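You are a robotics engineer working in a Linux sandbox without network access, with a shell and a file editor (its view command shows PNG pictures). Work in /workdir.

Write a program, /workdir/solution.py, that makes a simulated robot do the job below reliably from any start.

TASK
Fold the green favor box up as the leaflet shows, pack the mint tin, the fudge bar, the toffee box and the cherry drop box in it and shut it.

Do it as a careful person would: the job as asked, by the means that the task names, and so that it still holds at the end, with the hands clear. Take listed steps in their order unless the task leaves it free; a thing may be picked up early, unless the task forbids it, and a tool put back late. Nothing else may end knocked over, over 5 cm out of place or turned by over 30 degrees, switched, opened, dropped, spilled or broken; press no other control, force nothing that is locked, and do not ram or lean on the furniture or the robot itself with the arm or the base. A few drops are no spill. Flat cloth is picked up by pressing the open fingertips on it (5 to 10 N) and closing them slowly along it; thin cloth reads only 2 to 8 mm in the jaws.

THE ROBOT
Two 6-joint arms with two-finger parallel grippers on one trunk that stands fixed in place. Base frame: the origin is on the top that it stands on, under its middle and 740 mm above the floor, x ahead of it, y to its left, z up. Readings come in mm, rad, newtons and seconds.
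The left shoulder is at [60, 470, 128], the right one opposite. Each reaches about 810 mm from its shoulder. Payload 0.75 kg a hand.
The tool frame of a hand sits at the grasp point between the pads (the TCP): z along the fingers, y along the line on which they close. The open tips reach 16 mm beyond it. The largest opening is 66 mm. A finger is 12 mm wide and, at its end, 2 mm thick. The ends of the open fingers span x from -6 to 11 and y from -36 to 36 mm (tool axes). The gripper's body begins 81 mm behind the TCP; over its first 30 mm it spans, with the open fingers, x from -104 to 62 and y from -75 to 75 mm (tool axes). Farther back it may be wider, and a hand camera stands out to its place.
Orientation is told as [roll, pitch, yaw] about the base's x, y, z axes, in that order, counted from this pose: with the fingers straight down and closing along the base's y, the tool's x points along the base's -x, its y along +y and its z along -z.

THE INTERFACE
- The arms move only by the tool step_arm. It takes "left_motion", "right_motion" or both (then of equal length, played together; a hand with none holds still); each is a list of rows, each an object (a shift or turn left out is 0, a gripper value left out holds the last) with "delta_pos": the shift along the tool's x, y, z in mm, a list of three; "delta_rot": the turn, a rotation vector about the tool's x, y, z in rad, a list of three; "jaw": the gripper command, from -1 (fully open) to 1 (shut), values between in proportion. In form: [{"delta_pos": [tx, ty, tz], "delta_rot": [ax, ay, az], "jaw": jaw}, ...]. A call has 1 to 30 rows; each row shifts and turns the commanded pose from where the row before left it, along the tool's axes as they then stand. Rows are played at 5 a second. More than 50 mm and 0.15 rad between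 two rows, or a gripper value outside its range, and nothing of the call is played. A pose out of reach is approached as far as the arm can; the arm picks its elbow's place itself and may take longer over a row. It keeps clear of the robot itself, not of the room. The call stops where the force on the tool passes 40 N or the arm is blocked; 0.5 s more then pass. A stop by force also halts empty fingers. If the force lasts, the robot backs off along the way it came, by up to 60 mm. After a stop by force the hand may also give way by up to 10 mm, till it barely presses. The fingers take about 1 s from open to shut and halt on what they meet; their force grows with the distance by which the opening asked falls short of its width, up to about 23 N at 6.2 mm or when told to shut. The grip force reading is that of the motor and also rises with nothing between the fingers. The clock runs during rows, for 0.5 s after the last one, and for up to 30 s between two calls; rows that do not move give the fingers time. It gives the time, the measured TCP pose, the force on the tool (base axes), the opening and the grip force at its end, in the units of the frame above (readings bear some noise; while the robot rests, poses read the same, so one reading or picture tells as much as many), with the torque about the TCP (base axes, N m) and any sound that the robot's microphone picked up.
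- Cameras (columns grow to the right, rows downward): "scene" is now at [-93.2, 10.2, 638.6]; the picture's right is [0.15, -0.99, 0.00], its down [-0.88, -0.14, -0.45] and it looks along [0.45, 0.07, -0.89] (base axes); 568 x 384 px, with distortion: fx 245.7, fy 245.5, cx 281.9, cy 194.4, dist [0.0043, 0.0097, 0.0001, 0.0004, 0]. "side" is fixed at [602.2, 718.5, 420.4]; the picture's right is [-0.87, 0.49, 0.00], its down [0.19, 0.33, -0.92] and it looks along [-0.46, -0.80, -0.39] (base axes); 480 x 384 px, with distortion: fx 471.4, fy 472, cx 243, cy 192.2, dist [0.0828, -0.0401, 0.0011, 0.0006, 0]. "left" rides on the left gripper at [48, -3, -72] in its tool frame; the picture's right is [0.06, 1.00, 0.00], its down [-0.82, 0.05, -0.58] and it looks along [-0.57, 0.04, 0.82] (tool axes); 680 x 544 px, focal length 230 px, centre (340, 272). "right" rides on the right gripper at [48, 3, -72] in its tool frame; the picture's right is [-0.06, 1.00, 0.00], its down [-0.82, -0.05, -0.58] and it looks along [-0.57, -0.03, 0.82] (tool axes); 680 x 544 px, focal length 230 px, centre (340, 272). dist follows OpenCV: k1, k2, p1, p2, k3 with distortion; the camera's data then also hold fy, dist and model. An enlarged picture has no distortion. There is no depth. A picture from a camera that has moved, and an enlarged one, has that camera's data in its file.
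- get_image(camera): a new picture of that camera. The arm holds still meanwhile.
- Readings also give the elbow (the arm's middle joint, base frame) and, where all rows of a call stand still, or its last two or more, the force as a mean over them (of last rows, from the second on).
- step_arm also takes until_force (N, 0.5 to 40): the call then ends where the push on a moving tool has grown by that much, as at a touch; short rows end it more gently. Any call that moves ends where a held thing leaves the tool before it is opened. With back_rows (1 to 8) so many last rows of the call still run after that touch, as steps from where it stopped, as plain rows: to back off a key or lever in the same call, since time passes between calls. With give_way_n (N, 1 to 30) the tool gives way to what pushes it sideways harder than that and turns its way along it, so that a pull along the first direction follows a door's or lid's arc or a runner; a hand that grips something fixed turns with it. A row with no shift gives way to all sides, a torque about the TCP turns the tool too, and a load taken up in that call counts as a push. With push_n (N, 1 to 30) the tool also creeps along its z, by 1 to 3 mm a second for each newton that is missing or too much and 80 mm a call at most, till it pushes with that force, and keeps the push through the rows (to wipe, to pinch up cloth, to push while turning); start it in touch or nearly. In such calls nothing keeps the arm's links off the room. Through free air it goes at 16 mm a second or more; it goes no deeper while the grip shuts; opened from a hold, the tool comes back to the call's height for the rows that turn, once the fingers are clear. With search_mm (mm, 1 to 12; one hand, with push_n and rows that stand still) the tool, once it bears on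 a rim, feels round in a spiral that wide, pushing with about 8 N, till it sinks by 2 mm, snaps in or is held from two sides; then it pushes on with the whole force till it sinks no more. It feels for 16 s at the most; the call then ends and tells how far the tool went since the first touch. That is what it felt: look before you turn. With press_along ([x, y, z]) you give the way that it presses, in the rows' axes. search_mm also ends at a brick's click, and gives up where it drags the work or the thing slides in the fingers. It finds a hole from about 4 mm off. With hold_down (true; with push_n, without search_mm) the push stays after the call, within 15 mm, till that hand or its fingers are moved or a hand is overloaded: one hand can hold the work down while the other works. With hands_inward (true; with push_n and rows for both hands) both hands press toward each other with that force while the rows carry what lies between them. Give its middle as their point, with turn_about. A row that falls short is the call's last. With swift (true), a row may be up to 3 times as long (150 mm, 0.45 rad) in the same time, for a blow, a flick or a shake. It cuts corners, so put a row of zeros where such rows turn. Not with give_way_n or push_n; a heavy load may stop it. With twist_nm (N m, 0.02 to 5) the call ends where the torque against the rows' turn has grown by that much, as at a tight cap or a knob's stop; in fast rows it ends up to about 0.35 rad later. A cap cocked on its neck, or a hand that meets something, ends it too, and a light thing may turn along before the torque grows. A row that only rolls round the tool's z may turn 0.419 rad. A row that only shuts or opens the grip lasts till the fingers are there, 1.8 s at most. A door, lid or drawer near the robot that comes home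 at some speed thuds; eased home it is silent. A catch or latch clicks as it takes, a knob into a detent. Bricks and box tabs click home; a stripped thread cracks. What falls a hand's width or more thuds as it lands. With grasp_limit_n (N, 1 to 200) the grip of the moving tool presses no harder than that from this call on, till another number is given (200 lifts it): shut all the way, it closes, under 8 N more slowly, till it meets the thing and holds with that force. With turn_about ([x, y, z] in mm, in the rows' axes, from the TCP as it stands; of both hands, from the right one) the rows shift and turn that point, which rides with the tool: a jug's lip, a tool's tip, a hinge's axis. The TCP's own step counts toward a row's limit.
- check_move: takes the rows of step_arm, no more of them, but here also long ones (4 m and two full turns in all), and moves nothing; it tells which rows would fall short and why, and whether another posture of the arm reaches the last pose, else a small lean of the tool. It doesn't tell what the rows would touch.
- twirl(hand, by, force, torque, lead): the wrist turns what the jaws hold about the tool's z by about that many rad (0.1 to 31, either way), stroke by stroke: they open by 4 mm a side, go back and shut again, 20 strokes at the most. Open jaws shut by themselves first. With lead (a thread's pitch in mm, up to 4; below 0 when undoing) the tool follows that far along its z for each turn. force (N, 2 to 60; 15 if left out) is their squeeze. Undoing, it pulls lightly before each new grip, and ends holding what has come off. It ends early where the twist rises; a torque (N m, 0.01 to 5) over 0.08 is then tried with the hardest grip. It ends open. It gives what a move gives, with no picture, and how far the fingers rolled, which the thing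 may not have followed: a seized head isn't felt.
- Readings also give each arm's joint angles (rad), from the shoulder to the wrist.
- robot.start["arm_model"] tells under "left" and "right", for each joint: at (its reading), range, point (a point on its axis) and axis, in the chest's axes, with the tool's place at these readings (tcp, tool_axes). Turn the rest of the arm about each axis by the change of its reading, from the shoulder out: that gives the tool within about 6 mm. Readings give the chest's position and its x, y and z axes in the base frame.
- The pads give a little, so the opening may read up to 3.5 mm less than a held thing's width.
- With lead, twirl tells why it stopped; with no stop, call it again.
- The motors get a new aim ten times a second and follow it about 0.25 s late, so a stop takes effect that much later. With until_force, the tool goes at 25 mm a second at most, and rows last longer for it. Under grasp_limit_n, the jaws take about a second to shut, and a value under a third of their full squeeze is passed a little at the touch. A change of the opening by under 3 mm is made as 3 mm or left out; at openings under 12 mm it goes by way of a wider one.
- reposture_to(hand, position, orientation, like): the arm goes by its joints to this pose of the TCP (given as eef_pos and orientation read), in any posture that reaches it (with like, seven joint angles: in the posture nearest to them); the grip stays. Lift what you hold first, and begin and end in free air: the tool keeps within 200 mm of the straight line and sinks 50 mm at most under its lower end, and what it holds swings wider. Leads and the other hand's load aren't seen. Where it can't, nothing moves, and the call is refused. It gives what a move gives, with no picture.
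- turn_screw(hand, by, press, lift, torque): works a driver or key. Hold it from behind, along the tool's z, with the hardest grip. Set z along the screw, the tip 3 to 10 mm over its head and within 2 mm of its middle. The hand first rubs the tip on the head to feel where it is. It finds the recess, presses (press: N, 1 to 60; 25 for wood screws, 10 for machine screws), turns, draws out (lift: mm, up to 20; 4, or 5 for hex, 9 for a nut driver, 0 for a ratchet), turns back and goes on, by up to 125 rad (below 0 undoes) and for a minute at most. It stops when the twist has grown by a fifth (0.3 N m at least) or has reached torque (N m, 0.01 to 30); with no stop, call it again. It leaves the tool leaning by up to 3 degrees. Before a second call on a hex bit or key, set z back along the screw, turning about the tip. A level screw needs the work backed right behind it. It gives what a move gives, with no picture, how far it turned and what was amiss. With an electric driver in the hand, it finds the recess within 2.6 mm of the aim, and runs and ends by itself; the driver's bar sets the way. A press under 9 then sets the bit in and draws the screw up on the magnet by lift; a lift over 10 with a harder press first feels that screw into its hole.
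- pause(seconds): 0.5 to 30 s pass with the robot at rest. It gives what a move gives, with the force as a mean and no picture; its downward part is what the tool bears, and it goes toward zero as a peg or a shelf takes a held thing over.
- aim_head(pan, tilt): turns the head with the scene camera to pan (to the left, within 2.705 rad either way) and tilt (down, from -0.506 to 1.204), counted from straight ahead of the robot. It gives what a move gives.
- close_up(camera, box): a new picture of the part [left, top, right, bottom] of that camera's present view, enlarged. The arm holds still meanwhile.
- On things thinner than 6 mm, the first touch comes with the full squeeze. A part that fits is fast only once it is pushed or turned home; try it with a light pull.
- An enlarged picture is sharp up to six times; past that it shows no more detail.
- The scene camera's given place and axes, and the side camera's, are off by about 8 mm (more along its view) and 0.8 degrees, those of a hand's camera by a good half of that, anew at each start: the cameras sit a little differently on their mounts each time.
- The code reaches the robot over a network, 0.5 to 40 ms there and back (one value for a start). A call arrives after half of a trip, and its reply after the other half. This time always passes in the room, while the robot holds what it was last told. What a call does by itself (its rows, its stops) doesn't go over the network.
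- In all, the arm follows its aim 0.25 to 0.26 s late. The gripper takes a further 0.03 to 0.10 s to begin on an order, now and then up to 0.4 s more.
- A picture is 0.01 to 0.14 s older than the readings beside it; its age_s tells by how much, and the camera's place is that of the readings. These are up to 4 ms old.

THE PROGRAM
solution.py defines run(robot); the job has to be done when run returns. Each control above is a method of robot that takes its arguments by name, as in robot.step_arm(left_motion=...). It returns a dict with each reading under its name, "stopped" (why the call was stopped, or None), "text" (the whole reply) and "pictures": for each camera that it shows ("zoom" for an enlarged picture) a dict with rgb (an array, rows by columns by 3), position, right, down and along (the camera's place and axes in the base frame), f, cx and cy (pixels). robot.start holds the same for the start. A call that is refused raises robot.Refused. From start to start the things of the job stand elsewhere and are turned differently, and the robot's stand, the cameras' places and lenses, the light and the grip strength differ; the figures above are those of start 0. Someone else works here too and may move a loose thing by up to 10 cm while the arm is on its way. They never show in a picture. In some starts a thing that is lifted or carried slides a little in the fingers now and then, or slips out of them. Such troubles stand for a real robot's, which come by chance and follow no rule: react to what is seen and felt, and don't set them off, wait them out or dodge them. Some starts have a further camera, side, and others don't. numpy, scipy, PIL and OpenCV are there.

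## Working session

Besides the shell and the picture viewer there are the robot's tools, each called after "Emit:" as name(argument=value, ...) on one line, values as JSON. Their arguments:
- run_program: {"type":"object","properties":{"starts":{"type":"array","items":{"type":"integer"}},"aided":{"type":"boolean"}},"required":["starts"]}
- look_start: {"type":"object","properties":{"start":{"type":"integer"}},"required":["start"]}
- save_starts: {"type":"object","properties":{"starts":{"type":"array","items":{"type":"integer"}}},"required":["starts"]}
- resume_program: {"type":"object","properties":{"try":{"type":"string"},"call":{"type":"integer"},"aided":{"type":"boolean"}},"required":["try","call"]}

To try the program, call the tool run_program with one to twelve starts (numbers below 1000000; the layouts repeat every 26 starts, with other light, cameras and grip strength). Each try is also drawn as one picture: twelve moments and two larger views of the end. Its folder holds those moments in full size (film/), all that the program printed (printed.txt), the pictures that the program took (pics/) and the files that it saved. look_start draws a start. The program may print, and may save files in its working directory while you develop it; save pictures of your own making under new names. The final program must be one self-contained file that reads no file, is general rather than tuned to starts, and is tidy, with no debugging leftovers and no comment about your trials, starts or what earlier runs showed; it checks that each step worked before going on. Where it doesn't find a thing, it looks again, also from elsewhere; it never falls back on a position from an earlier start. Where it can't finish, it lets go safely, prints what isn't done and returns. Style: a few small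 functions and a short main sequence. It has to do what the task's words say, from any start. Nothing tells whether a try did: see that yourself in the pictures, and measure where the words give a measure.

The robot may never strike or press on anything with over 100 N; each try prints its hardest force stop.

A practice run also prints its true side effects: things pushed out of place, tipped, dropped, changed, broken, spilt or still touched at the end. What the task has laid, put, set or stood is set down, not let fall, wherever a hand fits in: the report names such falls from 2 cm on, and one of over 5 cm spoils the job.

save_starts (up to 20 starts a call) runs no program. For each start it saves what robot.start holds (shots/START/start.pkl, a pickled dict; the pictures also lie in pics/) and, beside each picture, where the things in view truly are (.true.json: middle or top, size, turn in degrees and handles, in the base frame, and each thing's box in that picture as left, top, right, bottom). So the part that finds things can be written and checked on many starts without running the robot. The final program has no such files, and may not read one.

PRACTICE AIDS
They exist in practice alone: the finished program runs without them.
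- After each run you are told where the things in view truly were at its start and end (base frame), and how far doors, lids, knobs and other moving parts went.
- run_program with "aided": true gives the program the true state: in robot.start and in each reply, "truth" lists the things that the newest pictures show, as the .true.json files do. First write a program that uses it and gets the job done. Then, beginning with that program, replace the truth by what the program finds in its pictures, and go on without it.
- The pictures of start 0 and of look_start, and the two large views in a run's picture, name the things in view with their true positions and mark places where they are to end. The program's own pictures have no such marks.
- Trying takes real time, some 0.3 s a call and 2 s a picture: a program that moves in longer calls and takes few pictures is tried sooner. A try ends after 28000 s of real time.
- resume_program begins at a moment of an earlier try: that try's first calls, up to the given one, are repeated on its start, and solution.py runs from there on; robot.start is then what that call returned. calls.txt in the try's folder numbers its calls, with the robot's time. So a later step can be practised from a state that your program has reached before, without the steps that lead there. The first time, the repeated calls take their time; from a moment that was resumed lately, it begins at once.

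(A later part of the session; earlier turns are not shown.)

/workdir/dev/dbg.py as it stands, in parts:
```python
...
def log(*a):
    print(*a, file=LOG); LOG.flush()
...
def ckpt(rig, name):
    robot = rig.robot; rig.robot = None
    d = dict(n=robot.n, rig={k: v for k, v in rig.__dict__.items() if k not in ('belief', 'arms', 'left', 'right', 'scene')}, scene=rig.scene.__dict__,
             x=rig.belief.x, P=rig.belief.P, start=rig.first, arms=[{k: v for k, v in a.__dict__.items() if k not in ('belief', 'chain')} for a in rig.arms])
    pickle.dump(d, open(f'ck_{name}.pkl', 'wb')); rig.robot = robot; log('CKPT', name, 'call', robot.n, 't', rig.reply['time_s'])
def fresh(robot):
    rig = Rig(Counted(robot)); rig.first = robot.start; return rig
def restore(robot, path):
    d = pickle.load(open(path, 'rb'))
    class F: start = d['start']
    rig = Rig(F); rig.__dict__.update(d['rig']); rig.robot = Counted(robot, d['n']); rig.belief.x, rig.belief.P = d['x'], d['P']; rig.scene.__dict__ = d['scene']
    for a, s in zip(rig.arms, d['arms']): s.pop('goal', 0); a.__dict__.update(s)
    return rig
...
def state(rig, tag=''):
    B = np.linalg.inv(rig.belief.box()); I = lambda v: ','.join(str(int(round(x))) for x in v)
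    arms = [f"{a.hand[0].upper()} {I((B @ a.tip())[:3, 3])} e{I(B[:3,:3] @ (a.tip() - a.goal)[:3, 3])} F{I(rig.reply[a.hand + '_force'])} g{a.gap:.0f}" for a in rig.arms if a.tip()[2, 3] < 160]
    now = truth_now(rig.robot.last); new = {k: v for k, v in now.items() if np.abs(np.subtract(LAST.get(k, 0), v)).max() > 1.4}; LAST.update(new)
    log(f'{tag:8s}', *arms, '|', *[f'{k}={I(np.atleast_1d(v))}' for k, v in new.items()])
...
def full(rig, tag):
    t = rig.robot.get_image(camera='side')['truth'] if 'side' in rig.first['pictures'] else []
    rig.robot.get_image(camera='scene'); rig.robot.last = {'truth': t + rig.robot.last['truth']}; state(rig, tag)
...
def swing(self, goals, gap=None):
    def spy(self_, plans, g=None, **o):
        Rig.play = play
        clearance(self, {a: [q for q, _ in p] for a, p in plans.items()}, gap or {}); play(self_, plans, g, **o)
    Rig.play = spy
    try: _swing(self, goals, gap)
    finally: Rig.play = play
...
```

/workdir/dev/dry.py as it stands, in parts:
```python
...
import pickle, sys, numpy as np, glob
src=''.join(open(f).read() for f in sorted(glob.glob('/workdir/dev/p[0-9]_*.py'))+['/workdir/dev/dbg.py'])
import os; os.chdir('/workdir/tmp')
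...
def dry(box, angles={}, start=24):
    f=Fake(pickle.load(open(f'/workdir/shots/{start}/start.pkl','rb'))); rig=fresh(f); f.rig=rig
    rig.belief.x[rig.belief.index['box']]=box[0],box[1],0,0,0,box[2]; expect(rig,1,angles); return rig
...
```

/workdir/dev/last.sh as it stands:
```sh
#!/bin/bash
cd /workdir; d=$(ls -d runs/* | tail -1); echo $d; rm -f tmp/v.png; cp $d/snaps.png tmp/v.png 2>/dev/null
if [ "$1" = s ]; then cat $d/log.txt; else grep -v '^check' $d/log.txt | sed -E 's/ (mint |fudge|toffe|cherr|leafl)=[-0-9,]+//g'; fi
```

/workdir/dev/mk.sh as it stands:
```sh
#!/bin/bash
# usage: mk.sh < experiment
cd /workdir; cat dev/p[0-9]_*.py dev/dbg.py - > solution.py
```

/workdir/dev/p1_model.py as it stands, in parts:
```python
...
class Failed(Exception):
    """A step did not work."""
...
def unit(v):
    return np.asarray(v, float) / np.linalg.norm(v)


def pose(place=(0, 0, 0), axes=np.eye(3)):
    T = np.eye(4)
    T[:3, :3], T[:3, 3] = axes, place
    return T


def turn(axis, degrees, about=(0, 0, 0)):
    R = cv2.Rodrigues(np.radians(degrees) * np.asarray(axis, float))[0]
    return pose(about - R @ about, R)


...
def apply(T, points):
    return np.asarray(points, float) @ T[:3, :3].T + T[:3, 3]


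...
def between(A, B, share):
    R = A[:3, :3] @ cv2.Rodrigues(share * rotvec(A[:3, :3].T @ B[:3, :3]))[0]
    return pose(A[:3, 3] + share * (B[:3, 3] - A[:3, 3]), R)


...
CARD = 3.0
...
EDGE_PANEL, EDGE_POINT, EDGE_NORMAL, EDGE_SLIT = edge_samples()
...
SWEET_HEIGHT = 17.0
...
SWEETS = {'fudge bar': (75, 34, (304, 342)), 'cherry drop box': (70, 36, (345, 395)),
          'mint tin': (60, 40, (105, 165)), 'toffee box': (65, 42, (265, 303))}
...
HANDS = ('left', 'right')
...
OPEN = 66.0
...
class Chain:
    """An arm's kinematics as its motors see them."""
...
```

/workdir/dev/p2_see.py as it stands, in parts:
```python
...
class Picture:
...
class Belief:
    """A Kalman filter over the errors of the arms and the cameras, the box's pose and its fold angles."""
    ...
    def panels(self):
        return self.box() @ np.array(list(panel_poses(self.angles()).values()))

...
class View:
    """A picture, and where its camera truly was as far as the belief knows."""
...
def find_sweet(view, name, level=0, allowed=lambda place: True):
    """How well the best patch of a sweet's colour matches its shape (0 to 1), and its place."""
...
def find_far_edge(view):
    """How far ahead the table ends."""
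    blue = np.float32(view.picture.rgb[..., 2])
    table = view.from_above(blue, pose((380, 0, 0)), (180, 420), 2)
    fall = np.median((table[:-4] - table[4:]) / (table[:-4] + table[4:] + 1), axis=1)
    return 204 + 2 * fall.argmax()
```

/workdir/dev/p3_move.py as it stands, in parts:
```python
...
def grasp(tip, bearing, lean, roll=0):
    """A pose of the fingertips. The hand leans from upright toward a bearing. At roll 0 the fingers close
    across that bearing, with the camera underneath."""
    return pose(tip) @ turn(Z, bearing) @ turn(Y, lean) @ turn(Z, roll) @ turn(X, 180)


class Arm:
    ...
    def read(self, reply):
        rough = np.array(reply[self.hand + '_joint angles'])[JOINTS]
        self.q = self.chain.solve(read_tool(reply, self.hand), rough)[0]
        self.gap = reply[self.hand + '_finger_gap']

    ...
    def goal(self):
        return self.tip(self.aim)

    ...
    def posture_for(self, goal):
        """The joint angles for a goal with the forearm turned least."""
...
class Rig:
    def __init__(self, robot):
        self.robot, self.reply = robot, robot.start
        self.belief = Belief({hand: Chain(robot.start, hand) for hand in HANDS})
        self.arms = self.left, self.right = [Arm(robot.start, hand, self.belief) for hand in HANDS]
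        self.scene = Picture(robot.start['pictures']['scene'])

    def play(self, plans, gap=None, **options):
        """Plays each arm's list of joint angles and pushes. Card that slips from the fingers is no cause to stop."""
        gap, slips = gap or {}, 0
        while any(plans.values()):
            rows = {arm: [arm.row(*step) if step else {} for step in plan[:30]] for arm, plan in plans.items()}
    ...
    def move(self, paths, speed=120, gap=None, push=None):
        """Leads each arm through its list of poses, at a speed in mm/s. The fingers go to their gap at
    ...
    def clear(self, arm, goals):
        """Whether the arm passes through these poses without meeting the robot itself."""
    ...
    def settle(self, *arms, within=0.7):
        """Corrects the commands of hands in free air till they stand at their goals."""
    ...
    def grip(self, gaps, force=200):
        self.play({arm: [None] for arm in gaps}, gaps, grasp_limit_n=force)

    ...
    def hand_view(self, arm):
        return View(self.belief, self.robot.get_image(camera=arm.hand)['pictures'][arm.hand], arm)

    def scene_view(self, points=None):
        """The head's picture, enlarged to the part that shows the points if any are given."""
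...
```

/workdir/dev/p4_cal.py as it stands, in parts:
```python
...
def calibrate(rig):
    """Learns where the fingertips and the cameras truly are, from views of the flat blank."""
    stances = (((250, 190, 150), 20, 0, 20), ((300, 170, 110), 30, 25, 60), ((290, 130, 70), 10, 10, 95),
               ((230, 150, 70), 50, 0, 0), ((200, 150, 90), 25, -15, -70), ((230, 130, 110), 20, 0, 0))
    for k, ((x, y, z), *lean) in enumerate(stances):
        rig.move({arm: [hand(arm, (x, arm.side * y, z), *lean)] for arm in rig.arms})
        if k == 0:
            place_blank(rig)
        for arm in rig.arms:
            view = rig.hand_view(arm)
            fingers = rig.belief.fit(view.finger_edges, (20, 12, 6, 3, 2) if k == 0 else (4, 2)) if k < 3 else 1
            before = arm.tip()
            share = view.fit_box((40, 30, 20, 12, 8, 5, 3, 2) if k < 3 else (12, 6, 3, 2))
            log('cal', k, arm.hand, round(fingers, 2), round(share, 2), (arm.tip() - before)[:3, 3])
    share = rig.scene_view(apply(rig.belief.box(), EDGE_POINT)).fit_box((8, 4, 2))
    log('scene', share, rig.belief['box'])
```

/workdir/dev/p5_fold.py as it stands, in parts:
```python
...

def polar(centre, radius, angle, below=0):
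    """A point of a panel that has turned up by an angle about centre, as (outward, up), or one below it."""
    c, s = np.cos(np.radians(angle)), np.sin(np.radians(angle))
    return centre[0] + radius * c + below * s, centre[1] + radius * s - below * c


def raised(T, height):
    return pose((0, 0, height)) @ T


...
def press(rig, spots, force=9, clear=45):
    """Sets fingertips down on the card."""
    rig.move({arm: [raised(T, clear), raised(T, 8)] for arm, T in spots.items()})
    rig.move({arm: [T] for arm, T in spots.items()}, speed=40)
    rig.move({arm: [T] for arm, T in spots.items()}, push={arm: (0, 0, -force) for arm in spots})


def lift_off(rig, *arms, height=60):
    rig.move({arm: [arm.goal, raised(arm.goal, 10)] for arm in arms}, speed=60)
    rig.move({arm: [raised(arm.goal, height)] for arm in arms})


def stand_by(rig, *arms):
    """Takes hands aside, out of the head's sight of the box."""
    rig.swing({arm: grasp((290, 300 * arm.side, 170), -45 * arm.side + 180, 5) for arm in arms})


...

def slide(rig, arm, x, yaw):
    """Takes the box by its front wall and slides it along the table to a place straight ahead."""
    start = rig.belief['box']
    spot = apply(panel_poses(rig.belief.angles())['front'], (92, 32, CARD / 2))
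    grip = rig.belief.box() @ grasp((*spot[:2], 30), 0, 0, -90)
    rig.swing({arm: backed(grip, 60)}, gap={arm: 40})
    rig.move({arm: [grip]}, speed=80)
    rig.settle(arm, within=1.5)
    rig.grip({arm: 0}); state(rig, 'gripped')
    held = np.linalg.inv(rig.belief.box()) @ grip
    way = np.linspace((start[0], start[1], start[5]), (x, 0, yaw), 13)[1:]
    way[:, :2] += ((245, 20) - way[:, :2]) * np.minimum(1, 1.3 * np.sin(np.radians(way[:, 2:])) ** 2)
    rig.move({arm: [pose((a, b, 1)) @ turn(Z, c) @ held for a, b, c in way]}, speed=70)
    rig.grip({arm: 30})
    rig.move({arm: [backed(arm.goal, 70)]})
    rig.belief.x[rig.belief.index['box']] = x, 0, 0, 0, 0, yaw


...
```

```bash
cd /workdir; dev/last.sh
```

```text
runs/048_start24
in 46    L 11,-72,89 e0,-1,-4 F-5,4,0 g45 R 12,69,86 e0,2,-4 F6,4,0 g38 | box=225,4,2,-180,0 wing+=93 wing-=88 top+=80 top-=82 inner+=99 outer+=90 inner-=97 outer-=90 front ear+=90 lid=50 tuck flap=54 back=92 front=90
let go   L -14,-118,139 e0,-1,-1 F-1,0,-5 g45 R 12,69,86 e0,3,-4 F5,3,1 g38 |
over     L 29,0,116 e3,0,0 F0,1,-2 g61 R 13,69,86 e1,3,-4 F4,3,0 g38 | wing+=92
in 53    L 29,-1,107 e3,-1,-4 F5,-7,3 g51 R 13,69,86 e2,3,-4 F2,1,-2 g38 | tuck flap=60 lid=52
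in 46    L 29,-1,107 e3,-1,-4 F3,-8,2 g51 R 11,73,91 e0,1,-2 F-5,-5,1 g45 | wing+=88
let go   L 29,-1,107 e3,-1,-4 F4,-7,2 g51 R -12,117,137 e1,0,-3 F0,0,-5 g45 |
  CLOSE {('r', 'hand'): (7, 'cam', '3/8')}
stop     L 29,-1,108 e3,-1,-3 F2,-6,1 g51 R -60,4,40 e2,-1,-2 F8,10,0 g50 | front ear-=90
CKPT stop call 550 t 634.4
in 72    L 26,-1,103 e2,-1,-4 F2,-8,4 g48 R -60,4,40 e2,-1,-2 F7,9,0 g50 | box=228,5,2,-179,0 tuck flap=75 lid=54
in 88    L 26,-1,102 e4,-1,-2 F0,-8,4 g43 R -60,4,41 e2,-1,-1 F7,8,-1 g50 | box=230,4,2,-181,0 tuck flap=86
in 100   L 25,-1,100 e6,-1,-1 F-2,-6,3 g38 R -61,4,41 e1,-1,-1 F8,7,-1 g50 | tuck flap=94 lid=56
in 110   L 24,-1,100 e7,-1,-1 F-3,-6,3 g35 R -62,5,41 e0,0,-1 F8,7,-1 g50 | box=233,2,2,-183,0 tuck flap=102
tuck     L 24,-1,100 e7,-1,-1 F-3,-6,3 g35 R -62,5,41 e0,0,-1 F8,7,-1 g50 |
in       L 33,-1,70 e5,-1,-4 F-4,-2,6 g35 R -63,6,41 e-1,1,-1 F7,6,-1 g50 | lid=72
CKPT in call 567 t 643.0
STOP stopped in row 3 (left hand): the held thing left the tool; the commanded pose is now the measured one
shut     L 35,-2,62 e-2,-2,-1 F5,-7,3 g34 R -75,5,45 e-1,0,3 F-6,-10,0 g50 | lid=89 tuck flap=90
waited   L 36,-2,62 e0,-2,-1 F5,-5,2 g34 R -76,5,45 e-2,0,3 F-6,-7,0 g50 |
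off      L 38,1,131 e2,1,-2 F1,1,-4 g33 R -74,6,112 e0,1,0 F-1,-1,-3 g50 |
30       L 39,2,141 e2,2,8 F2,-2,0 g33 R -75,5,123 e-1,0,11 F2,3,-1 g50 |
60       L 39,2,144 e2,2,10 F0,-1,0 g33 R -75,5,127 e-1,0,15 F1,1,0 g50 |
```

View /workdir/tmp/v.png

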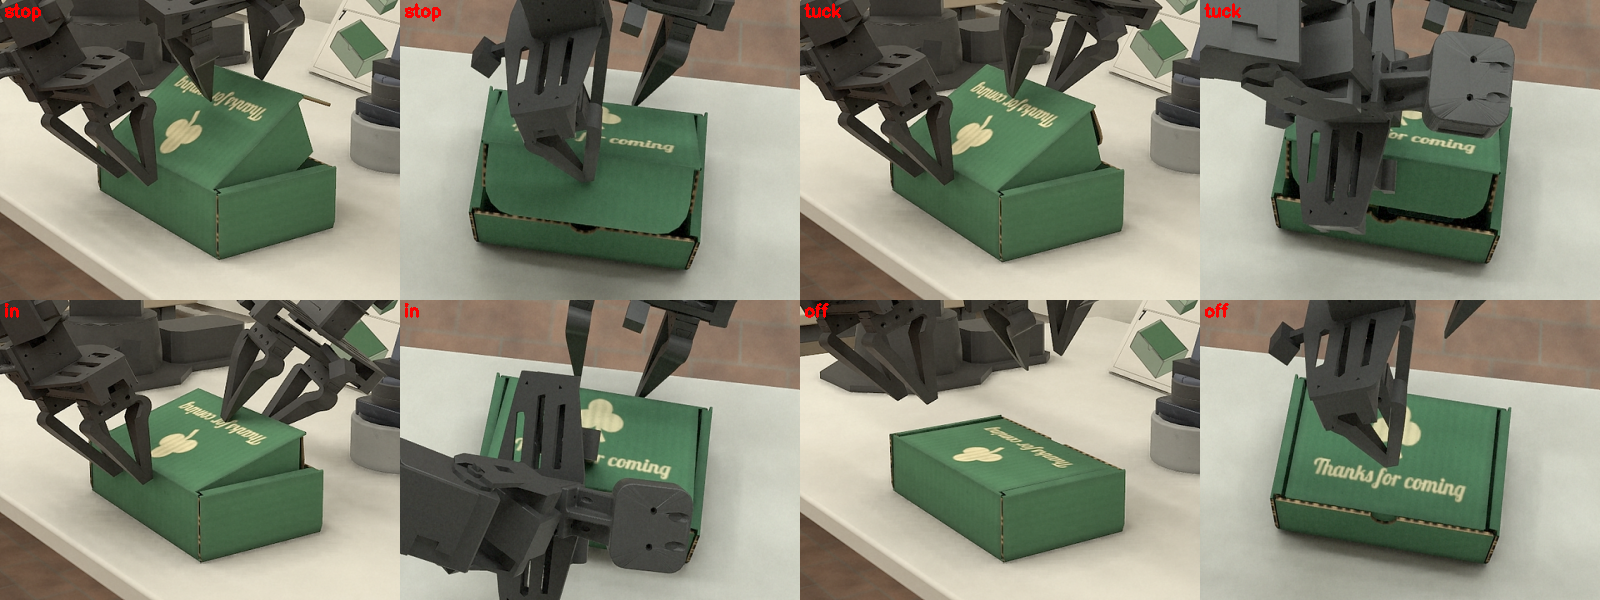

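```bash
cd /workdir; python3 - <<'E'
import cv2,numpy as np
ims=[cv2.imread(f'shots/{k}/pics/000_scene.png') for k in (24,20,3,11)]
cv2.imwrite('tmp/v.png',np.vstack([np.hstack(ims[:2]),np.hstack(ims[2:])]))
import json
for k in range(26):
    th={}
    for c in ('scene','left','right','side'):
        try:
            for t in json.load(open(f'shots/{k}/pics/000_{c}.true.json'))['things']: th[t['name']]=t
        except FileNotFoundError: pass
    b=th['green favor box']
    print(k,[int(v) for v in b['centre'][:2]],int(b['yaw']-90),*[f"{n[:3]}{[int(v) for v in th[n]['centre'][:2]]}" if n in th else n[:3]+'?' for n in ('mint tin','fudge bar','toffee box','cherry drop box')],[n for n in th if not n.startswith('green') and n[:3] not in ('min','fud','tof','che')])
E
```

```text
0 [226, 27] 9 min[181, -317] fud[175, -209] tof[221, 351] che[89, 242] []
1 [223, -13] -11 min[277, -246] fud[107, -317] tof[136, 320] che[287, 281] []
2 [178, 5] -23 min[254, -357] fud[26, -249] tof[162, 310] che[307, 250] []
3 [242, -32] 10 min[195, -305] fud[254, -413] tof[164, 260] che[268, 266] []
4 [177, -7] -17 min[242, -267] fud[23, -182] tof[217, 301] che[103, 346] []
5 [274, 98] 25 min[182, -308] fud[301, -346] tof[295, 372] che[77, 316] []
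6 [222, -74] -16 min[228, -429] fud[77, -267] tof[188, 369] che[167, 226] []
7 [220, -121] -5 min[80, -299] fud[235, -371] tof[225, 150] che[113, 320] []
8 [201, 6] 31 min[87, -304] fud[207, -342] tof[214, 378] che[81, 330] []
9 [269, 13] 31 min[239, -232] fud[90, -223] tof[221, 365] che[71, 149] []
10 [243, -31] -32 min[171, -289] fud[345, -277] tof[321, 225] che[86, 277] []
11 [264, -20] -24 min[285, -310] fud[313, -438] tof[54, 249] che[202, 362] []
12 [173, -8] -3 min[201, -425] fud[297, -240] tof[62, 280] che[237, 323] []
13 [226, -41] -34 min[203, -439] fud[126, -285] tof[197, 299] che[301, 239] []
14 [171, -24] 18 min[301, -195] fud[280, -336] tof[115, 266] che[-1, 216] []
15 [195, -5] -9 min[272, -214] fud[155, -314] tof[312, 154] che[274, 250] []
16 [208, -30] 0 min[233, -315] fud[142, -334] tof[117, 328] che[78, 213] []
17 [273, -3] -29 min[213, -304] fud[79, -283] tof[243, 235] che[35, 307] []
18 [190, 52] 29 min[116, -332] fud[81, -240] tof[259, 279] che[133, 328] []
19 [246, 55] 7 min[312, -305] fud[221, -240] tof[316, 339] che[86, 256] []
20 [162, 11] -9 min[122, -286] fud[245, -244] tof[2, 231] che[134, 340] []
21 [171, -18] 28 min[160, -354] fud[67, -242] tof[97, 300] che[275, 328] []
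22 [155, 23] -11 min[296, -265] fud[122, -277] tof[193, 320] che[71, 288] []
23 [212, 28] -29 min[13, -240] fud[330, -249] tof[280, 373] che[172, 252] []
24 [223, -11] 3 min[26, -306] fud[167, -274] tof[62, 231] che[72, 339] []
25 [241, -69] 25 min[166, -320] fud[268, -503] tof[283, 327] che[113, 264] []
```

View /workdir/tmp/v.png

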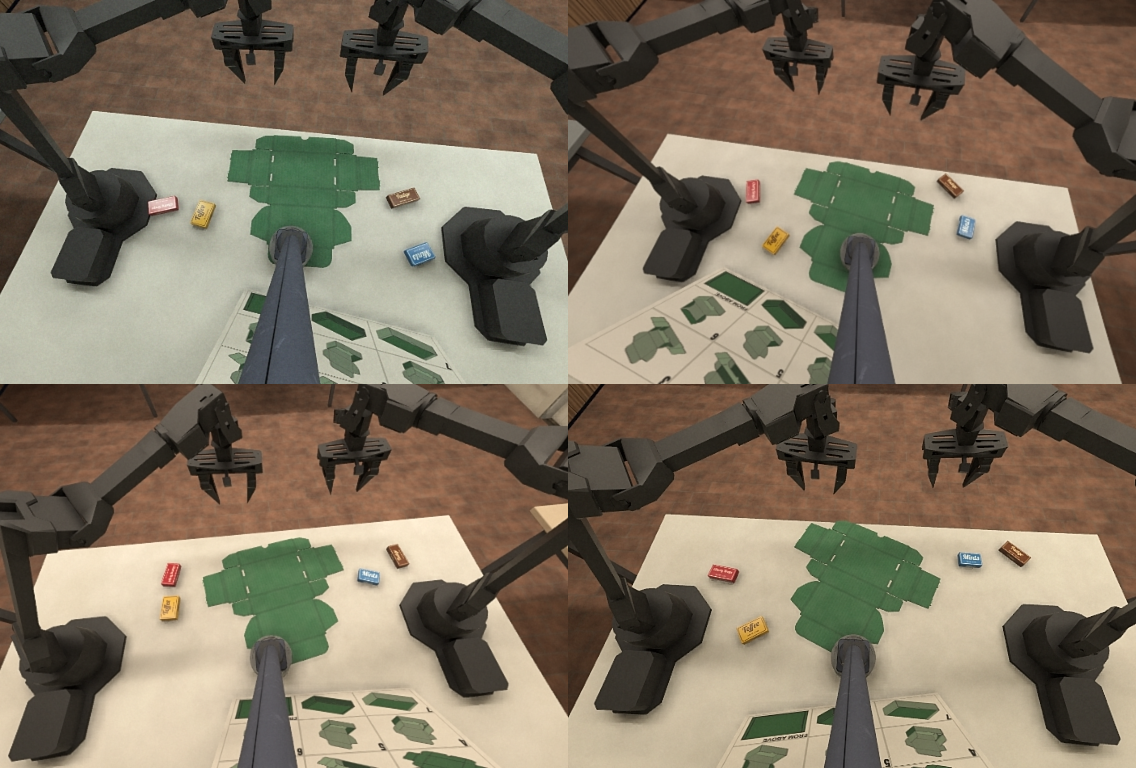

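```bash
cd /workdir; cat > tmp/e.py <<'E'
def experiment(robot):
    rig = restore(robot, '/workdir/runs/010_start24/ck_cal.pkl'); L, R = rig.arms
    stand_by(rig, L, R)
    global log
    real = log; log = lambda *a: None if a[0] == 'check' else real(*a)
    base = L.chain.points[0][:2]
    for d in (105, 120, 135, 150, 170, 190):
        for az in (-85, -30):
            out = []
            for rel in (0, 30, 60, 90, 120, 150):
                p = np.r_[base + d * np.array([np.cos(np.radians(az)), np.sin(np.radians(az))]), az + rel]; got = '-'
                for lean in (0, 12, 24, 36, 48):
                    for half in (0, 180):
                        G = lambda z: pose((*p[:2], z)) @ turn(Z, az) @ turn(Y, lean) @ turn(Z, rel + half) @ turn(X, 180)
                        try: ok = rig.clear(L, [G(z) for z in (60, 40, 25, 12, 4)])
                        except Failed: ok = False
                        if ok: got = f'{lean}{"ab"[half > 0]}'; break
                    if got != '-': break
                out.append(got)
            log(d, az, out)
E
dev/mk.sh < tmp/e.py
```

```text
(no output)
```

Emit:
resume_program(try="010_start24", call=20)

```text
start 24: the program ran to its end; ended at 50 s after 392 calls; force stops 0; side effects: none; picture: runs/049_start24/film.png
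truly, at the start (base frame, mm): green favor box middle [223.0, -11.0, 2.0], turned 93.0 degrees; mint tin middle [26.0, -306.0, 9.0], turned 116.0 degrees; green favor box inside top [219.0, -11.0, 3.0], turned 93.0 degrees; fudge bar middle [167.0, -274.0, 9.0], turned -66.0 degrees; toffee box middle [62.0, 231.0, 9.0], turned -8.0 degrees; cherry drop box middle [72.0, 339.0, 9.0], turned 111.0 degrees; green favor box left front ear middle [308.0, -120.0, 2.0], turned to -0.0 degrees (shut 90.0, open 0.0); green favor box right front ear middle [296.0, 107.0, 2.0], turned to -0.0 degrees (shut 90.0, open 0.0); green favor box left outer wall middle [230.0, -131.0, 2.0], turned to -0.0 degrees (shut 90.0, open 0.0); green favor box left wall top middle [231.0, -161.0, 2.0], turned to 0.0 degrees (shut 90.0, open 0.0); green favor box left inner wall middle [233.0, -190.0, 2.0], turned to 0.0 degrees (shut 90.0, open 0.0); green favor box right outer wall middle [216.0, 109.0, 2.0], turned to -0.0 degrees (shut 90.0, open 0.0); green favor box right wall top middle [215.0, 139.0, 2.0], turned to 0.0 degrees (shut 90.0, open 0.0); green favor box front wall middle [303.0, -7.0, 2.0], turned to 0.0 degrees (shut 90.0, open 0.0); green favor box right inner wall middle [213.0, 168.0, 2.0], turned to 0.0 degrees (shut 90.0, open 0.0); green favor box left back ear middle [150.0, -129.0, 2.0], turned to 0.0 degrees (shut 90.0, open 0.0)
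truly, at the end (base frame, mm): green favor box middle [223.0, -11.0, 2.0], turned 93.0 degrees; mint tin middle [26.0, -306.0, 9.0], turned 116.0 degrees; green favor box inside top [219.0, -11.0, 3.0], turned 93.0 degrees; fudge bar middle [167.0, -274.0, 9.0], turned -66.0 degrees; toffee box middle [62.0, 231.0, 9.0], turned -8.0 degrees; cherry drop box middle [72.0, 339.0, 9.0], turned 111.0 degrees; green favor box left inner wall middle [233.0, -190.0, 2.0], turned to 0.0 degrees (shut 90.0, open 0.0); green favor box left wall top middle [231.0, -161.0, 2.0], turned to 0.0 degrees (shut 90.0, open 0.0); green favor box right inner wall middle [213.0, 168.0, 2.0], turned to 0.0 degrees (shut 90.0, open 0.0); green favor box left front ear middle [308.0, -120.0, 2.0], turned to -0.0 degrees (shut 90.0, open 0.0); green favor box left outer wall middle [230.0, -131.0, 2.0], turned to -0.0 degrees (shut 90.0, open 0.0); green favor box right wall top middle [215.0, 139.0, 2.0], turned to 0.0 degrees (shut 90.0, open 0.0); green favor box right front ear middle [296.0, 107.0, 2.0], turned to -0.0 degrees (shut 90.0, open 0.0); green favor box right outer wall middle [216.0, 109.0, 2.0], turned to -0.0 degrees (shut 90.0, open 0.0); green favor box left back ear middle [150.0, -129.0, 2.0], turned to 0.0 degrees (shut 90.0, open 0.0); green favor box right back ear middle [138.0, 98.0, 2.0], turned to 0.0 degrees (shut 90.0, open 0.0)
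truly, parts that move: green favor box left front ear turns from 90 (shut) to 0 (open) degrees: -0 at the start, -0 to -0 on the way, -0 at the end; green favor box right front ear turns from 90 (shut) to 0 (open) degrees: -0 at the start, -0 to -0 on the way, -0 at the end; green favor box left outer wall turns from 90 (shut) to 0 (open) degrees: -0 at the start, -0 to -0 on the way, -0 at the end; green favor box left wall top turns from 90 (shut) to 0 (open) degrees: 0 at the start, 0 to 0 on the way, 0 at the end; green favor box left inner wall turns from 90 (shut) to 0 (open) degrees: 0 at the start, 0 to 0 on the way, 0 at the end; green favor box right outer wall turns from 90 (shut) to 0 (open) degrees: -0 at the start, -0 to -0 on the way, -0 at the end; green favor box right wall top turns from 90 (shut) to 0 (open) degrees: 0 at the start, 0 to 0 on the way, 0 at the end; green favor box front wall turns from 90 (shut) to 0 (open) degrees: 0 at the start, 0 to 0 on the way, 0 at the end
```

```bash
cd /workdir; dev/last.sh
```

```text
runs/049_start24
105 -85 ['-', '-', '-', '-', '-', '-']
105 -30 ['-', '-', '-', '-', '-', '-']
120 -85 ['36b', '-', '-', '-', '-', '-']
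120 -30 ['48b', '-', '-', '-', '-', '-']
135 -85 ['12b', '24a', '24b', '48a', '-', '36a']
135 -30 ['12b', '24a', '-', '-', '-', '48a']
150 -85 ['0b', '12a', '24a', '24a', '24a', '12a']
150 -30 ['0b', '12a', '36a', '48a', '36a', '12a']
170 -85 ['0b', '0a', '0b', '12a', '12a', '0a']
170 -30 ['0b', '0a', '12a', '12a', '12a', '0a']
190 -85 ['0b', '0a', '0a', '0a', '0a', '0a']
190 -30 ['0b', '0a', '0a', '0a', '0a', '0a']
```

```bash
cd /workdir; cat > dev/layouts.py <<'E'
import json, numpy as np, pickle
def layout(k):
    th={}
    for c in ('scene','left','right','side'):
        try:
            for t in json.load(open(f'/workdir/shots/{k}/pics/000_{c}.true.json'))['things']: th[t['name']]=t
        except FileNotFoundError: pass
    b=th['green favor box']
    return (*b['centre'][:2], b['yaw']-90), {n:np.array([*th[n]['centre'][:2],th[n]['yaw']]) for n in ('mint tin','fudge bar','toffee box','cherry drop box')}
E
python3 dev/dry.py <<'E'
exec(open('/workdir/dev/layouts.py').read())
for k in range(26):
    st=pickle.load(open(f'/workdir/shots/{k}/start.pkl','rb')); box,sw=layout(k); out=[]
    for n,p in sw.items():
        v=p[:2]-Chain(st,'left' if p[1]>0 else 'right').points[0][:2]; d=np.hypot(*v); rel=(p[2]-np.degrees(np.arctan2(v[1],v[0]))+90)%180-90
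        if d<200: out.append(f'{n[:3]} d{d:.0f} rel{rel:.0f}')
    b=Belief({h:Chain(st,h) for h in HANDS})
    print(k,'edge',find_far_edge(View(b,st['pictures']['scene'])),'side' in st['pictures'],np.round(st['head pan, tilt'],2),out)
E
```

```text
0 edge 414 True [0.1 1.1] ['min d195 rel-25']
1 edge 392 True [-0.1  1.1] ['fud d160 rel9', 'tof d168 rel36']
2 edge 352 True [-0.1  1.2] ['tof d190 rel-32']
3 edge 410 True [-0.1  1.1] []
4 edge 350 True [0.2 1.1] ['che d131 rel82']
5 edge 402 True [0.2 1. ] ['che d155 rel-35']
6 edge 360 True [-0.  1.] ['min d173 rel6', 'tof d163 rel13']
7 edge 344 True [0.  1.1] ['min d172 rel-83', 'che d159 rel-41']
8 edge 370 True [0.1 1.1] ['min d168 rel33', 'fud d195 rel-9', 'tof d179 rel53', 'che d141 rel-73']
9 edge 404 True [0.2 1.1] ['tof d192 rel41']
10 edge 402 True [0.2 1.1] ['che d195 rel-25']
11 edge 386 True [0.1 1.1] ['che d178 rel-61']
12 edge 352 True [-0.1  1.1] ['min d148 rel-56', 'tof d190 rel-18']
13 edge 398 True [-0.1  1. ] ['min d146 rel-73', 'fud d196 rel44']
14 edge 356 True [-0.   1.2] []
15 edge 348 True [-0.1  1.1] ['fud d183 rel-51']
16 edge 350 True [0.2 1.2] ['fud d159 rel16', 'tof d153 rel-38']
17 edge 398 True [0.  1.2] ['fud d188 rel43', 'che d165 rel-26']
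18 edge 350 True [0.1 1.2] ['min d149 rel-46', 'che d160 rel29']
19 edge 402 True [0.1 1. ] []
20 edge 304 True [0.2 1.2] ['min d194 rel-83', 'che d150 rel78']
21 edge 338 True [-0.   1.2] ['min d153 rel80', 'tof d174 rel49']
22 edge 340 True [-0.1  1.1] ['che d182 rel-23']
23 edge 394 True [0.2 1.1] []
24 edge 344 True [0.1 1.2] ['min d167 rel14', 'che d132 rel16']
25 edge 348 True [-0.1  1. ] ['min d184 rel-17']
```

```bash
cd /workdir; cat > dev/p6_pack.py <<'E'


# ---------------------------------------------------------------- packing

GRIP_HEIGHT = 6.0
# Where each sweet is let down in the box, in the order of packing. The first two are then pushed to the back wall.
SLOT = {'fudge bar': (-8, 39.5), 'cherry drop box': (-7, -41.5), 'mint tin': (8, 37), 'toffee box': (8, -39)}


def over(place, height):
    """The upright grasp across a sweet that lies at x, y with its length along a bearing."""
    return grasp((*place[:2], height), place[2], 0)


def table_views(rig):
    """Views of the table on either side of the box: from the head, then from the hands."""
    for arm in rig.arms:
        yield rig.scene_view([(x, arm.side * y, 0) for x in (-40, rig.edge) for y in (40, 580)])
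    for bearing in (135, 30, 240):
        rig.swing({arm: grasp((230, 290 * arm.side, 150), bearing * arm.side, 5) for arm in rig.arms})
        yield from map(rig.hand_view, rig.arms)


def survey(rig, names):
    """Finds sweets on the table."""
    best = {name: (0, None) for name in names}
    for view in table_views(rig):
        for name in names:
            found = find_sweet(view, name, allowed=lambda place: -50 < place[0] < rig.edge and abs(place[1]) < 650)
            best[name] = max(best[name], found, key=lambda found: found[0])
        if min(score for score, _ in best.values()) > 0.75:
            break
    for name, (score, place) in best.items():
        versus(rig, 'survey', name, score, place)
        if score < 0.5:
            raise Failed(f'the {name} is not in sight')
        rig.sweets[name] = place


def card_at(way):
    return np.vstack([apply(pose((x, y, 0)) @ turn(Z, yaw), EDGE_POINT[::3]) for x, y, yaw in way])


def swept(rig):
    """Points of the table that the card and the folding hands will pass over."""
    square, turned = (rig.edge - OVERHANG, 0, 0), (rig.edge - OVERHANG - 4, 0, -180)
    way = [*np.linspace(rig.belief['box'][[0, 1, 5]], square, 6), *half_turn(square, turned), *np.linspace(turned, HOME, 4)]
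    hands = [(HOME[0] + x, side * y, 0) for x in (-37, 13) for side in (1, -1) for y in range(200, 360, 25)]
    return np.vstack([card_at(way), hands])


def room(name, place, points):
    """The distance between a sweet's outline and the nearest of the points."""
    local = apply(np.linalg.inv(over(place, 0)), points)[:, :2]
    return np.linalg.norm(np.maximum(np.abs(local) - np.array(SWEETS[name][:2]) / 2, 0), axis=1).min()


def free_spot(rig, arm, name, bearing, points):
    """The nearest place in easy reach where a sweet has room."""
    rings = [(*(place[:2] + polar((0, 0), 45, angle)), 0) for other, place in rig.sweets.items() if other != name
             for angle in range(0, 360, 30)]
    points = np.vstack([points, *rings])
    spots = [np.array([x, arm.side * y, bearing]) for x in range(15, int(rig.edge) - 44, 10) for y in range(160, 560, 10)
             if np.hypot(*((x, arm.side * y) - arm.chain.points[0][:2])) > 198]
    return min(spots, key=lambda spot: np.hypot(*(spot - rig.sweets[name])[:2]) - 100 * min(room(name, spot, points), 25))


def draw_out(rig, arm, name):
    """Slides a sweet away from the arm's base under the fingertips: there the hand cannot stand across it."""
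    place = rig.sweets[name]
    away = unit(place[:2] - arm.chain.points[0][:2])
    for lean in (5, 15, 25, 35, 45):
        touch = grasp((*(place[:2] + 3 * away), SWEET_HEIGHT - 1 + lean / 11), np.degrees(np.arctan2(*away[::-1])), lean, 180)
        if rig.clear(arm, [raised(pose((*(-5 * away), 0)) @ touch, z) for z in (70, 50, 30, 15, -4)]):
            break
    else:
        raise Failed(f'the {name} lies out of reach')
    card = np.vstack([apply(T, EDGE_POINT[EDGE_PANEL == k]) for k, T in enumerate(rig.belief.panels())])
    spot = free_spot(rig, arm, name, place[2], card)
    rig.swing({arm: raised(touch, 60)}, gap={arm: 18})
    rig.move({arm: [raised(touch, 35)]})
    score, seen = find_sweet(rig.hand_view(arm), name); versus(rig, 'draw', name, score, seen)
    if score < 0.6 or np.hypot(*(seen - place)[:2]) < 12:
        touch = pose((*(seen - place)[:2], 0)) @ touch if score > 0.7 else touch
        press(rig, {arm: touch}, 4, clear=20); state(rig, f'pressed {lean}')
        rig.move({arm: [pose((*(spot - place)[:2], 0)) @ touch]}, speed=50, push={arm: arm.push}); state(rig, 'drawn')
    lift_off(rig, arm)
    stand_by(rig, arm)


def grasp_for(rig, arm, place, then):
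    """The grasp on a sweet that turns the wrist least on the way to its next place, if the arm can make one."""
    options = []
    for half in (0, 180):
        try:
            start, end = (arm.posture_for(over(p, GRIP_HEIGHT)) for p in (place + (0, 0, half), then))
            options.append((abs(start[5] - end[5]), half))
        except Failed:
            pass
    for _, half in sorted(options):
        nearer = np.r_[place[:2] + 8 * unit(arm.chain.points[0][:2] - place[:2]), place[2] + half]
        if rig.clear(arm, [over(nearer, z) for z in (80, 60, 40, 25, 12, 2)]):
            return place + (0, 0, half)


def holds(arm, name):
    return -5 < arm.gap - SWEETS[name][1] < 2


def take(rig, arm, name, then):
    """Grips a sweet and lifts it a little. Tells whether that worked."""
    place = grasp_for(rig, arm, rig.sweets[name], then)
    if place is None:
        draw_out(rig, arm, name)
        return False
    rig.swing({arm: over(place, 80)}, gap={arm: OPEN})
    rig.move({arm: [over(place, 45)]})
    score, seen = find_sweet(rig.hand_view(arm), name); versus(rig, 'hover', name, score, seen)
    if score > 0.6:
        seen[2] = place[2] + (seen[2] - place[2] + 90) % 180 - 90
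    if score > 0.6 and np.abs(seen - place).max() < 12:
        rig.move({arm: [over(seen, 25)]}, speed=60)
        rig.settle(arm, within=1.2)
        rig.move({arm: [over(seen, GRIP_HEIGHT)]}, speed=50)
        rig.settle(arm, within=1.5)
        rig.grip({arm: 0}); state(rig, 'gripped')
        if holds(arm, name):
            rig.move({arm: [over(seen, GRIP_HEIGHT + 26)]}, speed=60)
            return holds(arm, name)
    return False


def set_down(rig, arm, name, spot, level):
    """Lets a held sweet down at a spot, allowing for how it sits in the fingers."""
    tip = arm.tip()
    score, seen = find_sweet(rig.hand_view(arm), name, tip[2, 3] - GRIP_HEIGHT); versus(rig, 'in hand', name, score, seen)
    along = np.clip((seen[:2] - tip[:2, 3]) @ tip[:2, 0], -15, 15) if score > 0.7 else 0
    down = over(spot, level + GRIP_HEIGHT) @ pose((-along, 0, 0)); log('along', along)
    rig.move({arm: [raised(down, 20)]}, speed=80)
    rig.settle(arm)
    rig.move({arm: [down]}, speed=40); state(rig, 'down')
    held = holds(arm, name)
    rig.grip({arm: SWEETS[name][1] + 4})
    rig.move({arm: [raised(down, 25)]}, speed=80)
    return held


def park(rig, arm, name):
    spot = free_spot(rig, arm, name, -90 * arm.side, swept(rig)); log('spot', name, spot)
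    if take(rig, arm, name, spot):
        rig.swing({arm: over(spot, GRIP_HEIGHT + 26)})
        if holds(arm, name):
            set_down(rig, arm, name, spot, 0)


def clear_table(rig):
    """Moves the sweets that lie where the box will be folded."""
    for _ in range(12):
        survey(rig, SWEETS)
        points = swept(rig)
        in_the_way = [name for name, place in rig.sweets.items() if room(name, place, points) < 12]
        if not in_the_way:
            return
        arm = rig.nearer(rig.sweets[in_the_way[0]])
        park(rig, arm, in_the_way[0])
        withdraw(rig, arm)
    raise Failed('there is no room to fold the box')


def withdraw(rig, arm):
    rig.move({arm: [raised(arm.goal, max(1, 90 - arm.goal[2, 3]))]})
    stand_by(rig, arm)


def shove(rig, arm, name):
    """Pushes a sweet in the box against the back wall with the shut fingers."""
    (x, y), width = SLOT[name], SWEETS[name][1]
    ahead, home = (rig.belief.box() @ over((a, y, 90 * arm.facing), 9) for a in (x + width / 2 + 14, width - 50))
    rig.move({arm: [raised(arm.goal, 1), raised(ahead, 25)]}, gap={arm: 0}, speed=40)
    rig.move({arm: [ahead, home]}, speed=50); state(rig, 'shoved')
    rig.move({arm: [raised(between(home, ahead, 0.2), 10)]})


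def pack(rig, name):
    x, y = SLOT[name]
    for _ in range(6):
        survey(rig, [name])
        arm, box = rig.nearer(rig.sweets[name]), rig.belief.box()
        door, spot = (np.r_[apply(box, (x, b, 0))[:2], rig.belief['box'][5] + 90 * arm.facing] for b in (170 * arm.facing, y))
        if take(rig, arm, name, spot):
            rig.swing({arm: over(door, GRIP_HEIGHT + 26)})
            if holds(arm, name):
                rig.move({arm: [over(door, 72), over(spot, 72)]})
                if holds(arm, name) and set_down(rig, arm, name, spot, CARD + (4 if x > 0 else 0)):
                    if x < 0:
                        shove(rig, arm, name)
                    withdraw(rig, arm); state(rig, 'packed')
                    del rig.sweets[name]
                    return
        withdraw(rig, arm)
    raise Failed(f'the {name} is not packed')
E
python3 - <<'E'
s=open('/workdir/dev/p3_move.py').read()
s=s.replace("""        self.scene = Picture(robot.start['pictures']['scene'])
""","""        self.scene = Picture(robot.start['pictures']['scene'])
        self.edge, self.sweets = None, {}

    def nearer(self, place):
        return self.left if place[1] > 0 else self.right
""")
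open('/workdir/dev/p3_move.py','w').write(s)
s=open('/workdir/dev/p4_cal.py').read()
s=s.replace("""    stances = ((""","""    rig.robot.aim_head(pan=0, tilt=1.1)
    rig.scene = rig.scene_view().picture
    stances = ((""").replace("""    log('scene', share, rig.belief['box'])""","""    rig.edge = find_far_edge(rig.scene_view())
    log('scene', round(share, 2), rig.belief['box'], 'edge', rig.edge); full(rig, 'cal')""")
open('/workdir/dev/p4_cal.py','w').write(s)
s=open('/workdir/dev/p5_fold.py').read()
s=s.replace("""def polar(""","""OVERHANG, HOME = 82, (230, 0, -180)


def polar(""",1)
s=s.replace('''def slide(rig, arm, x, yaw):
    """Takes the box by its front wall and slides it along the table to a place straight ahead."""
    start = rig.belief['box']
''','''def half_turn(start, end):
    """The box's way, as x, y and yaw, by the middle of the table where it has room to turn."""
    way = np.linspace(start, end, 13)[1:]
    way[:, :2] += ((245, 20) - way[:, :2]) * np.minimum(1, 1.3 * np.sin(np.radians(way[:, 2:])) ** 2)
    return way


def slide(rig, arm, x, yaw):
    """Takes the box by its front wall and slides it along the table to a place straight ahead."""
''')
s=s.replace("""    way = np.linspace((start[0], start[1], start[5]), (x, 0, yaw), 13)[1:]
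    way[:, :2] += ((245, 20) - way[:, :2]) * np.minimum(1, 1.3 * np.sin(np.radians(way[:, 2:])) ** 2)
    rig.move""","""    way = half_turn(rig.belief['box'][[0, 1, 5]], (x, 0, yaw))
    rig.move""")
open('/workdir/dev/p5_fold.py','w').write(s)
s=open('/workdir/dev/dbg.py').read()
s+='''
def versus(rig, tag, name, score, place):
    t = [t for t in rig.robot.last.get('truth') or [] if t['name'] == name]
    e = '' if not t or place is None else np.r_[place[:2] - t[0]['centre'][:2], (place[2] - t[0]['yaw'] + 90) % 180 - 90]
    log(' ', tag, name[:5], round(score, 2), place, 'err', e)
'''
open('/workdir/dev/dbg.py','w').write(s)
E
cat > tmp/e.py <<'E'
def experiment(robot):
    rig = fresh(robot); L, R = rig.arms
    calibrate(rig); stand_by(rig, L, R); ckpt(rig, 'cal')
    clear_table(rig); full(rig, 'cleared'); ckpt(rig, 'clear')
E
python3 dev/dry.py <<'E'
exec(open('/workdir/dev/layouts.py').read())
import time
edges=[414,392,352,410,350,402,360,344,370,404,402,386,352,398,356,348,350,398,350,402,304,338,340,394,344,348]
for k in range(26):
    box,sw=layout(k); rig=dry(box,start=k); rig.edge=edges[k]; rig.sweets=sw; P=swept(rig); out=[]; t=time.time()
    for n,p in list(sw.items()):
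        if room(n,p,P)<12:
            arm=rig.nearer(p); s=free_spot(rig,arm,n,90,P); out.append(f'{n[:3]}{p[:2].astype(int)}->{s[:2].astype(int)} r{room(n,s,P):.0f}'); sw[n]=s
    print(k,out,round(time.time()-t,1))
E
```

```text
0 ['min[ 181 -317]->[  85 -270] r87', 'fud[ 175 -209]->[ 285 -270] r25', 'tof[221 351]->[255 410] r28', 'che[ 89 242]->[ 35 270] r28'] 0.8
1 ['min[ 277 -246]->[ 305 -270] r25', 'che[287 281]->[295 340] r26'] 0.3
2 ['min[ 254 -357]->[ 295 -360] r32', 'tof[162 310]->[ 35 270] r27', 'che[307 250]->[305 340] r28'] 0.4
3 ['min[ 195 -305]->[ 145 -290] r28', 'tof[164 260]->[ 35 270] r28', 'che[268 266]->[295 340] r26'] 0.6
4 ['min[ 242 -267]->[ 295 -270] r32', 'fud[  23 -182]->[  25 -180] r30', 'tof[217 301]->[295 340] r28'] 0.4
5 ['min[ 182 -308]->[ 145 -290] r28'] 0.2
6 ['fud[  77 -267]->[  75 -270] r28', 'tof[188 369]->[255 410] r28', 'che[167 226]->[ 35 270] r27'] 0.4
7 ['fud[ 235 -371]->[ 255 -420] r32', 'tof[225 150]->[295 340] r28'] 0.3
8 ['fud[ 207 -342]->[ 285 -340] r25', 'tof[214 378]->[255 410] r28'] 0.3
9 ['min[ 239 -232]->[ 295 -270] r32', 'fud[  90 -223]->[  85 -240] r26', 'tof[221 365]->[255 410] r28', 'che[ 71 149]->[ 15 210] r26'] 0.7
10 ['min[ 171 -289]->[ 145 -290] r28', 'tof[321 225]->[345 330] r27', 'che[ 86 277]->[ 35 270] r28'] 0.5
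11 ['tof[ 54 249]->[ 35 270] r27', 'che[202 362]->[255 410] r25'] 0.3
12 ['fud[ 297 -240]->[ 295 -270] r25', 'che[237 323]->[295 340] r26'] 0.3
13 ['tof[197 299]->[295 350] r31', 'che[301 239]->[335 450] r98'] 0.3
14 ['min[ 301 -195]->[ 135 -250] r26', 'fud[ 280 -336]->[ 285 -340] r25', 'tof[115 266]->[295 340] r28'] 0.4
15 ['min[ 272 -214]->[ 295 -270] r32', 'fud[ 155 -314]->[ 145 -290] r31', 'tof[312 154]->[295 360] r31', 'che[274 250]->[275 470] r86'] 0.5
16 ['min[ 233 -315]->[ 295 -310] r32', 'che[ 78 213]->[ 15 230] r26'] 0.3
17 ['min[ 213 -304]->[ 295 -300] r32', 'tof[243 235]->[295 340] r28'] 0.3
18 ['tof[259 279]->[295 340] r28'] 0.1
19 ['fud[ 221 -240]->[ 145 -260] r29', 'che[ 86 256]->[ 35 270] r28'] 0.4
20 ['fud[ 245 -244]->[ 255 -420] r32'] 0.1
21 ['min[ 160 -354]->[ 255 -410] r30', 'fud[  67 -242]->[ 105 -270] r25', 'che[275 328]->[285 400] r28'] 0.4
22 ['tof[193 320]->[295 340] r28'] 0.1
23 ['fud[ 330 -249]->[ 325 -270] r26', 'che[172 252]->[265 480] r95'] 0.3
24 ['fud[ 167 -274]->[ 145 -270] r31', 'tof[ 62 231]->[ 15 240] r25'] 0.3
25 ['min[ 166 -320]->[ 295 -330] r28', 'che[113 264]->[ 35 270] r27'] 0.3
```

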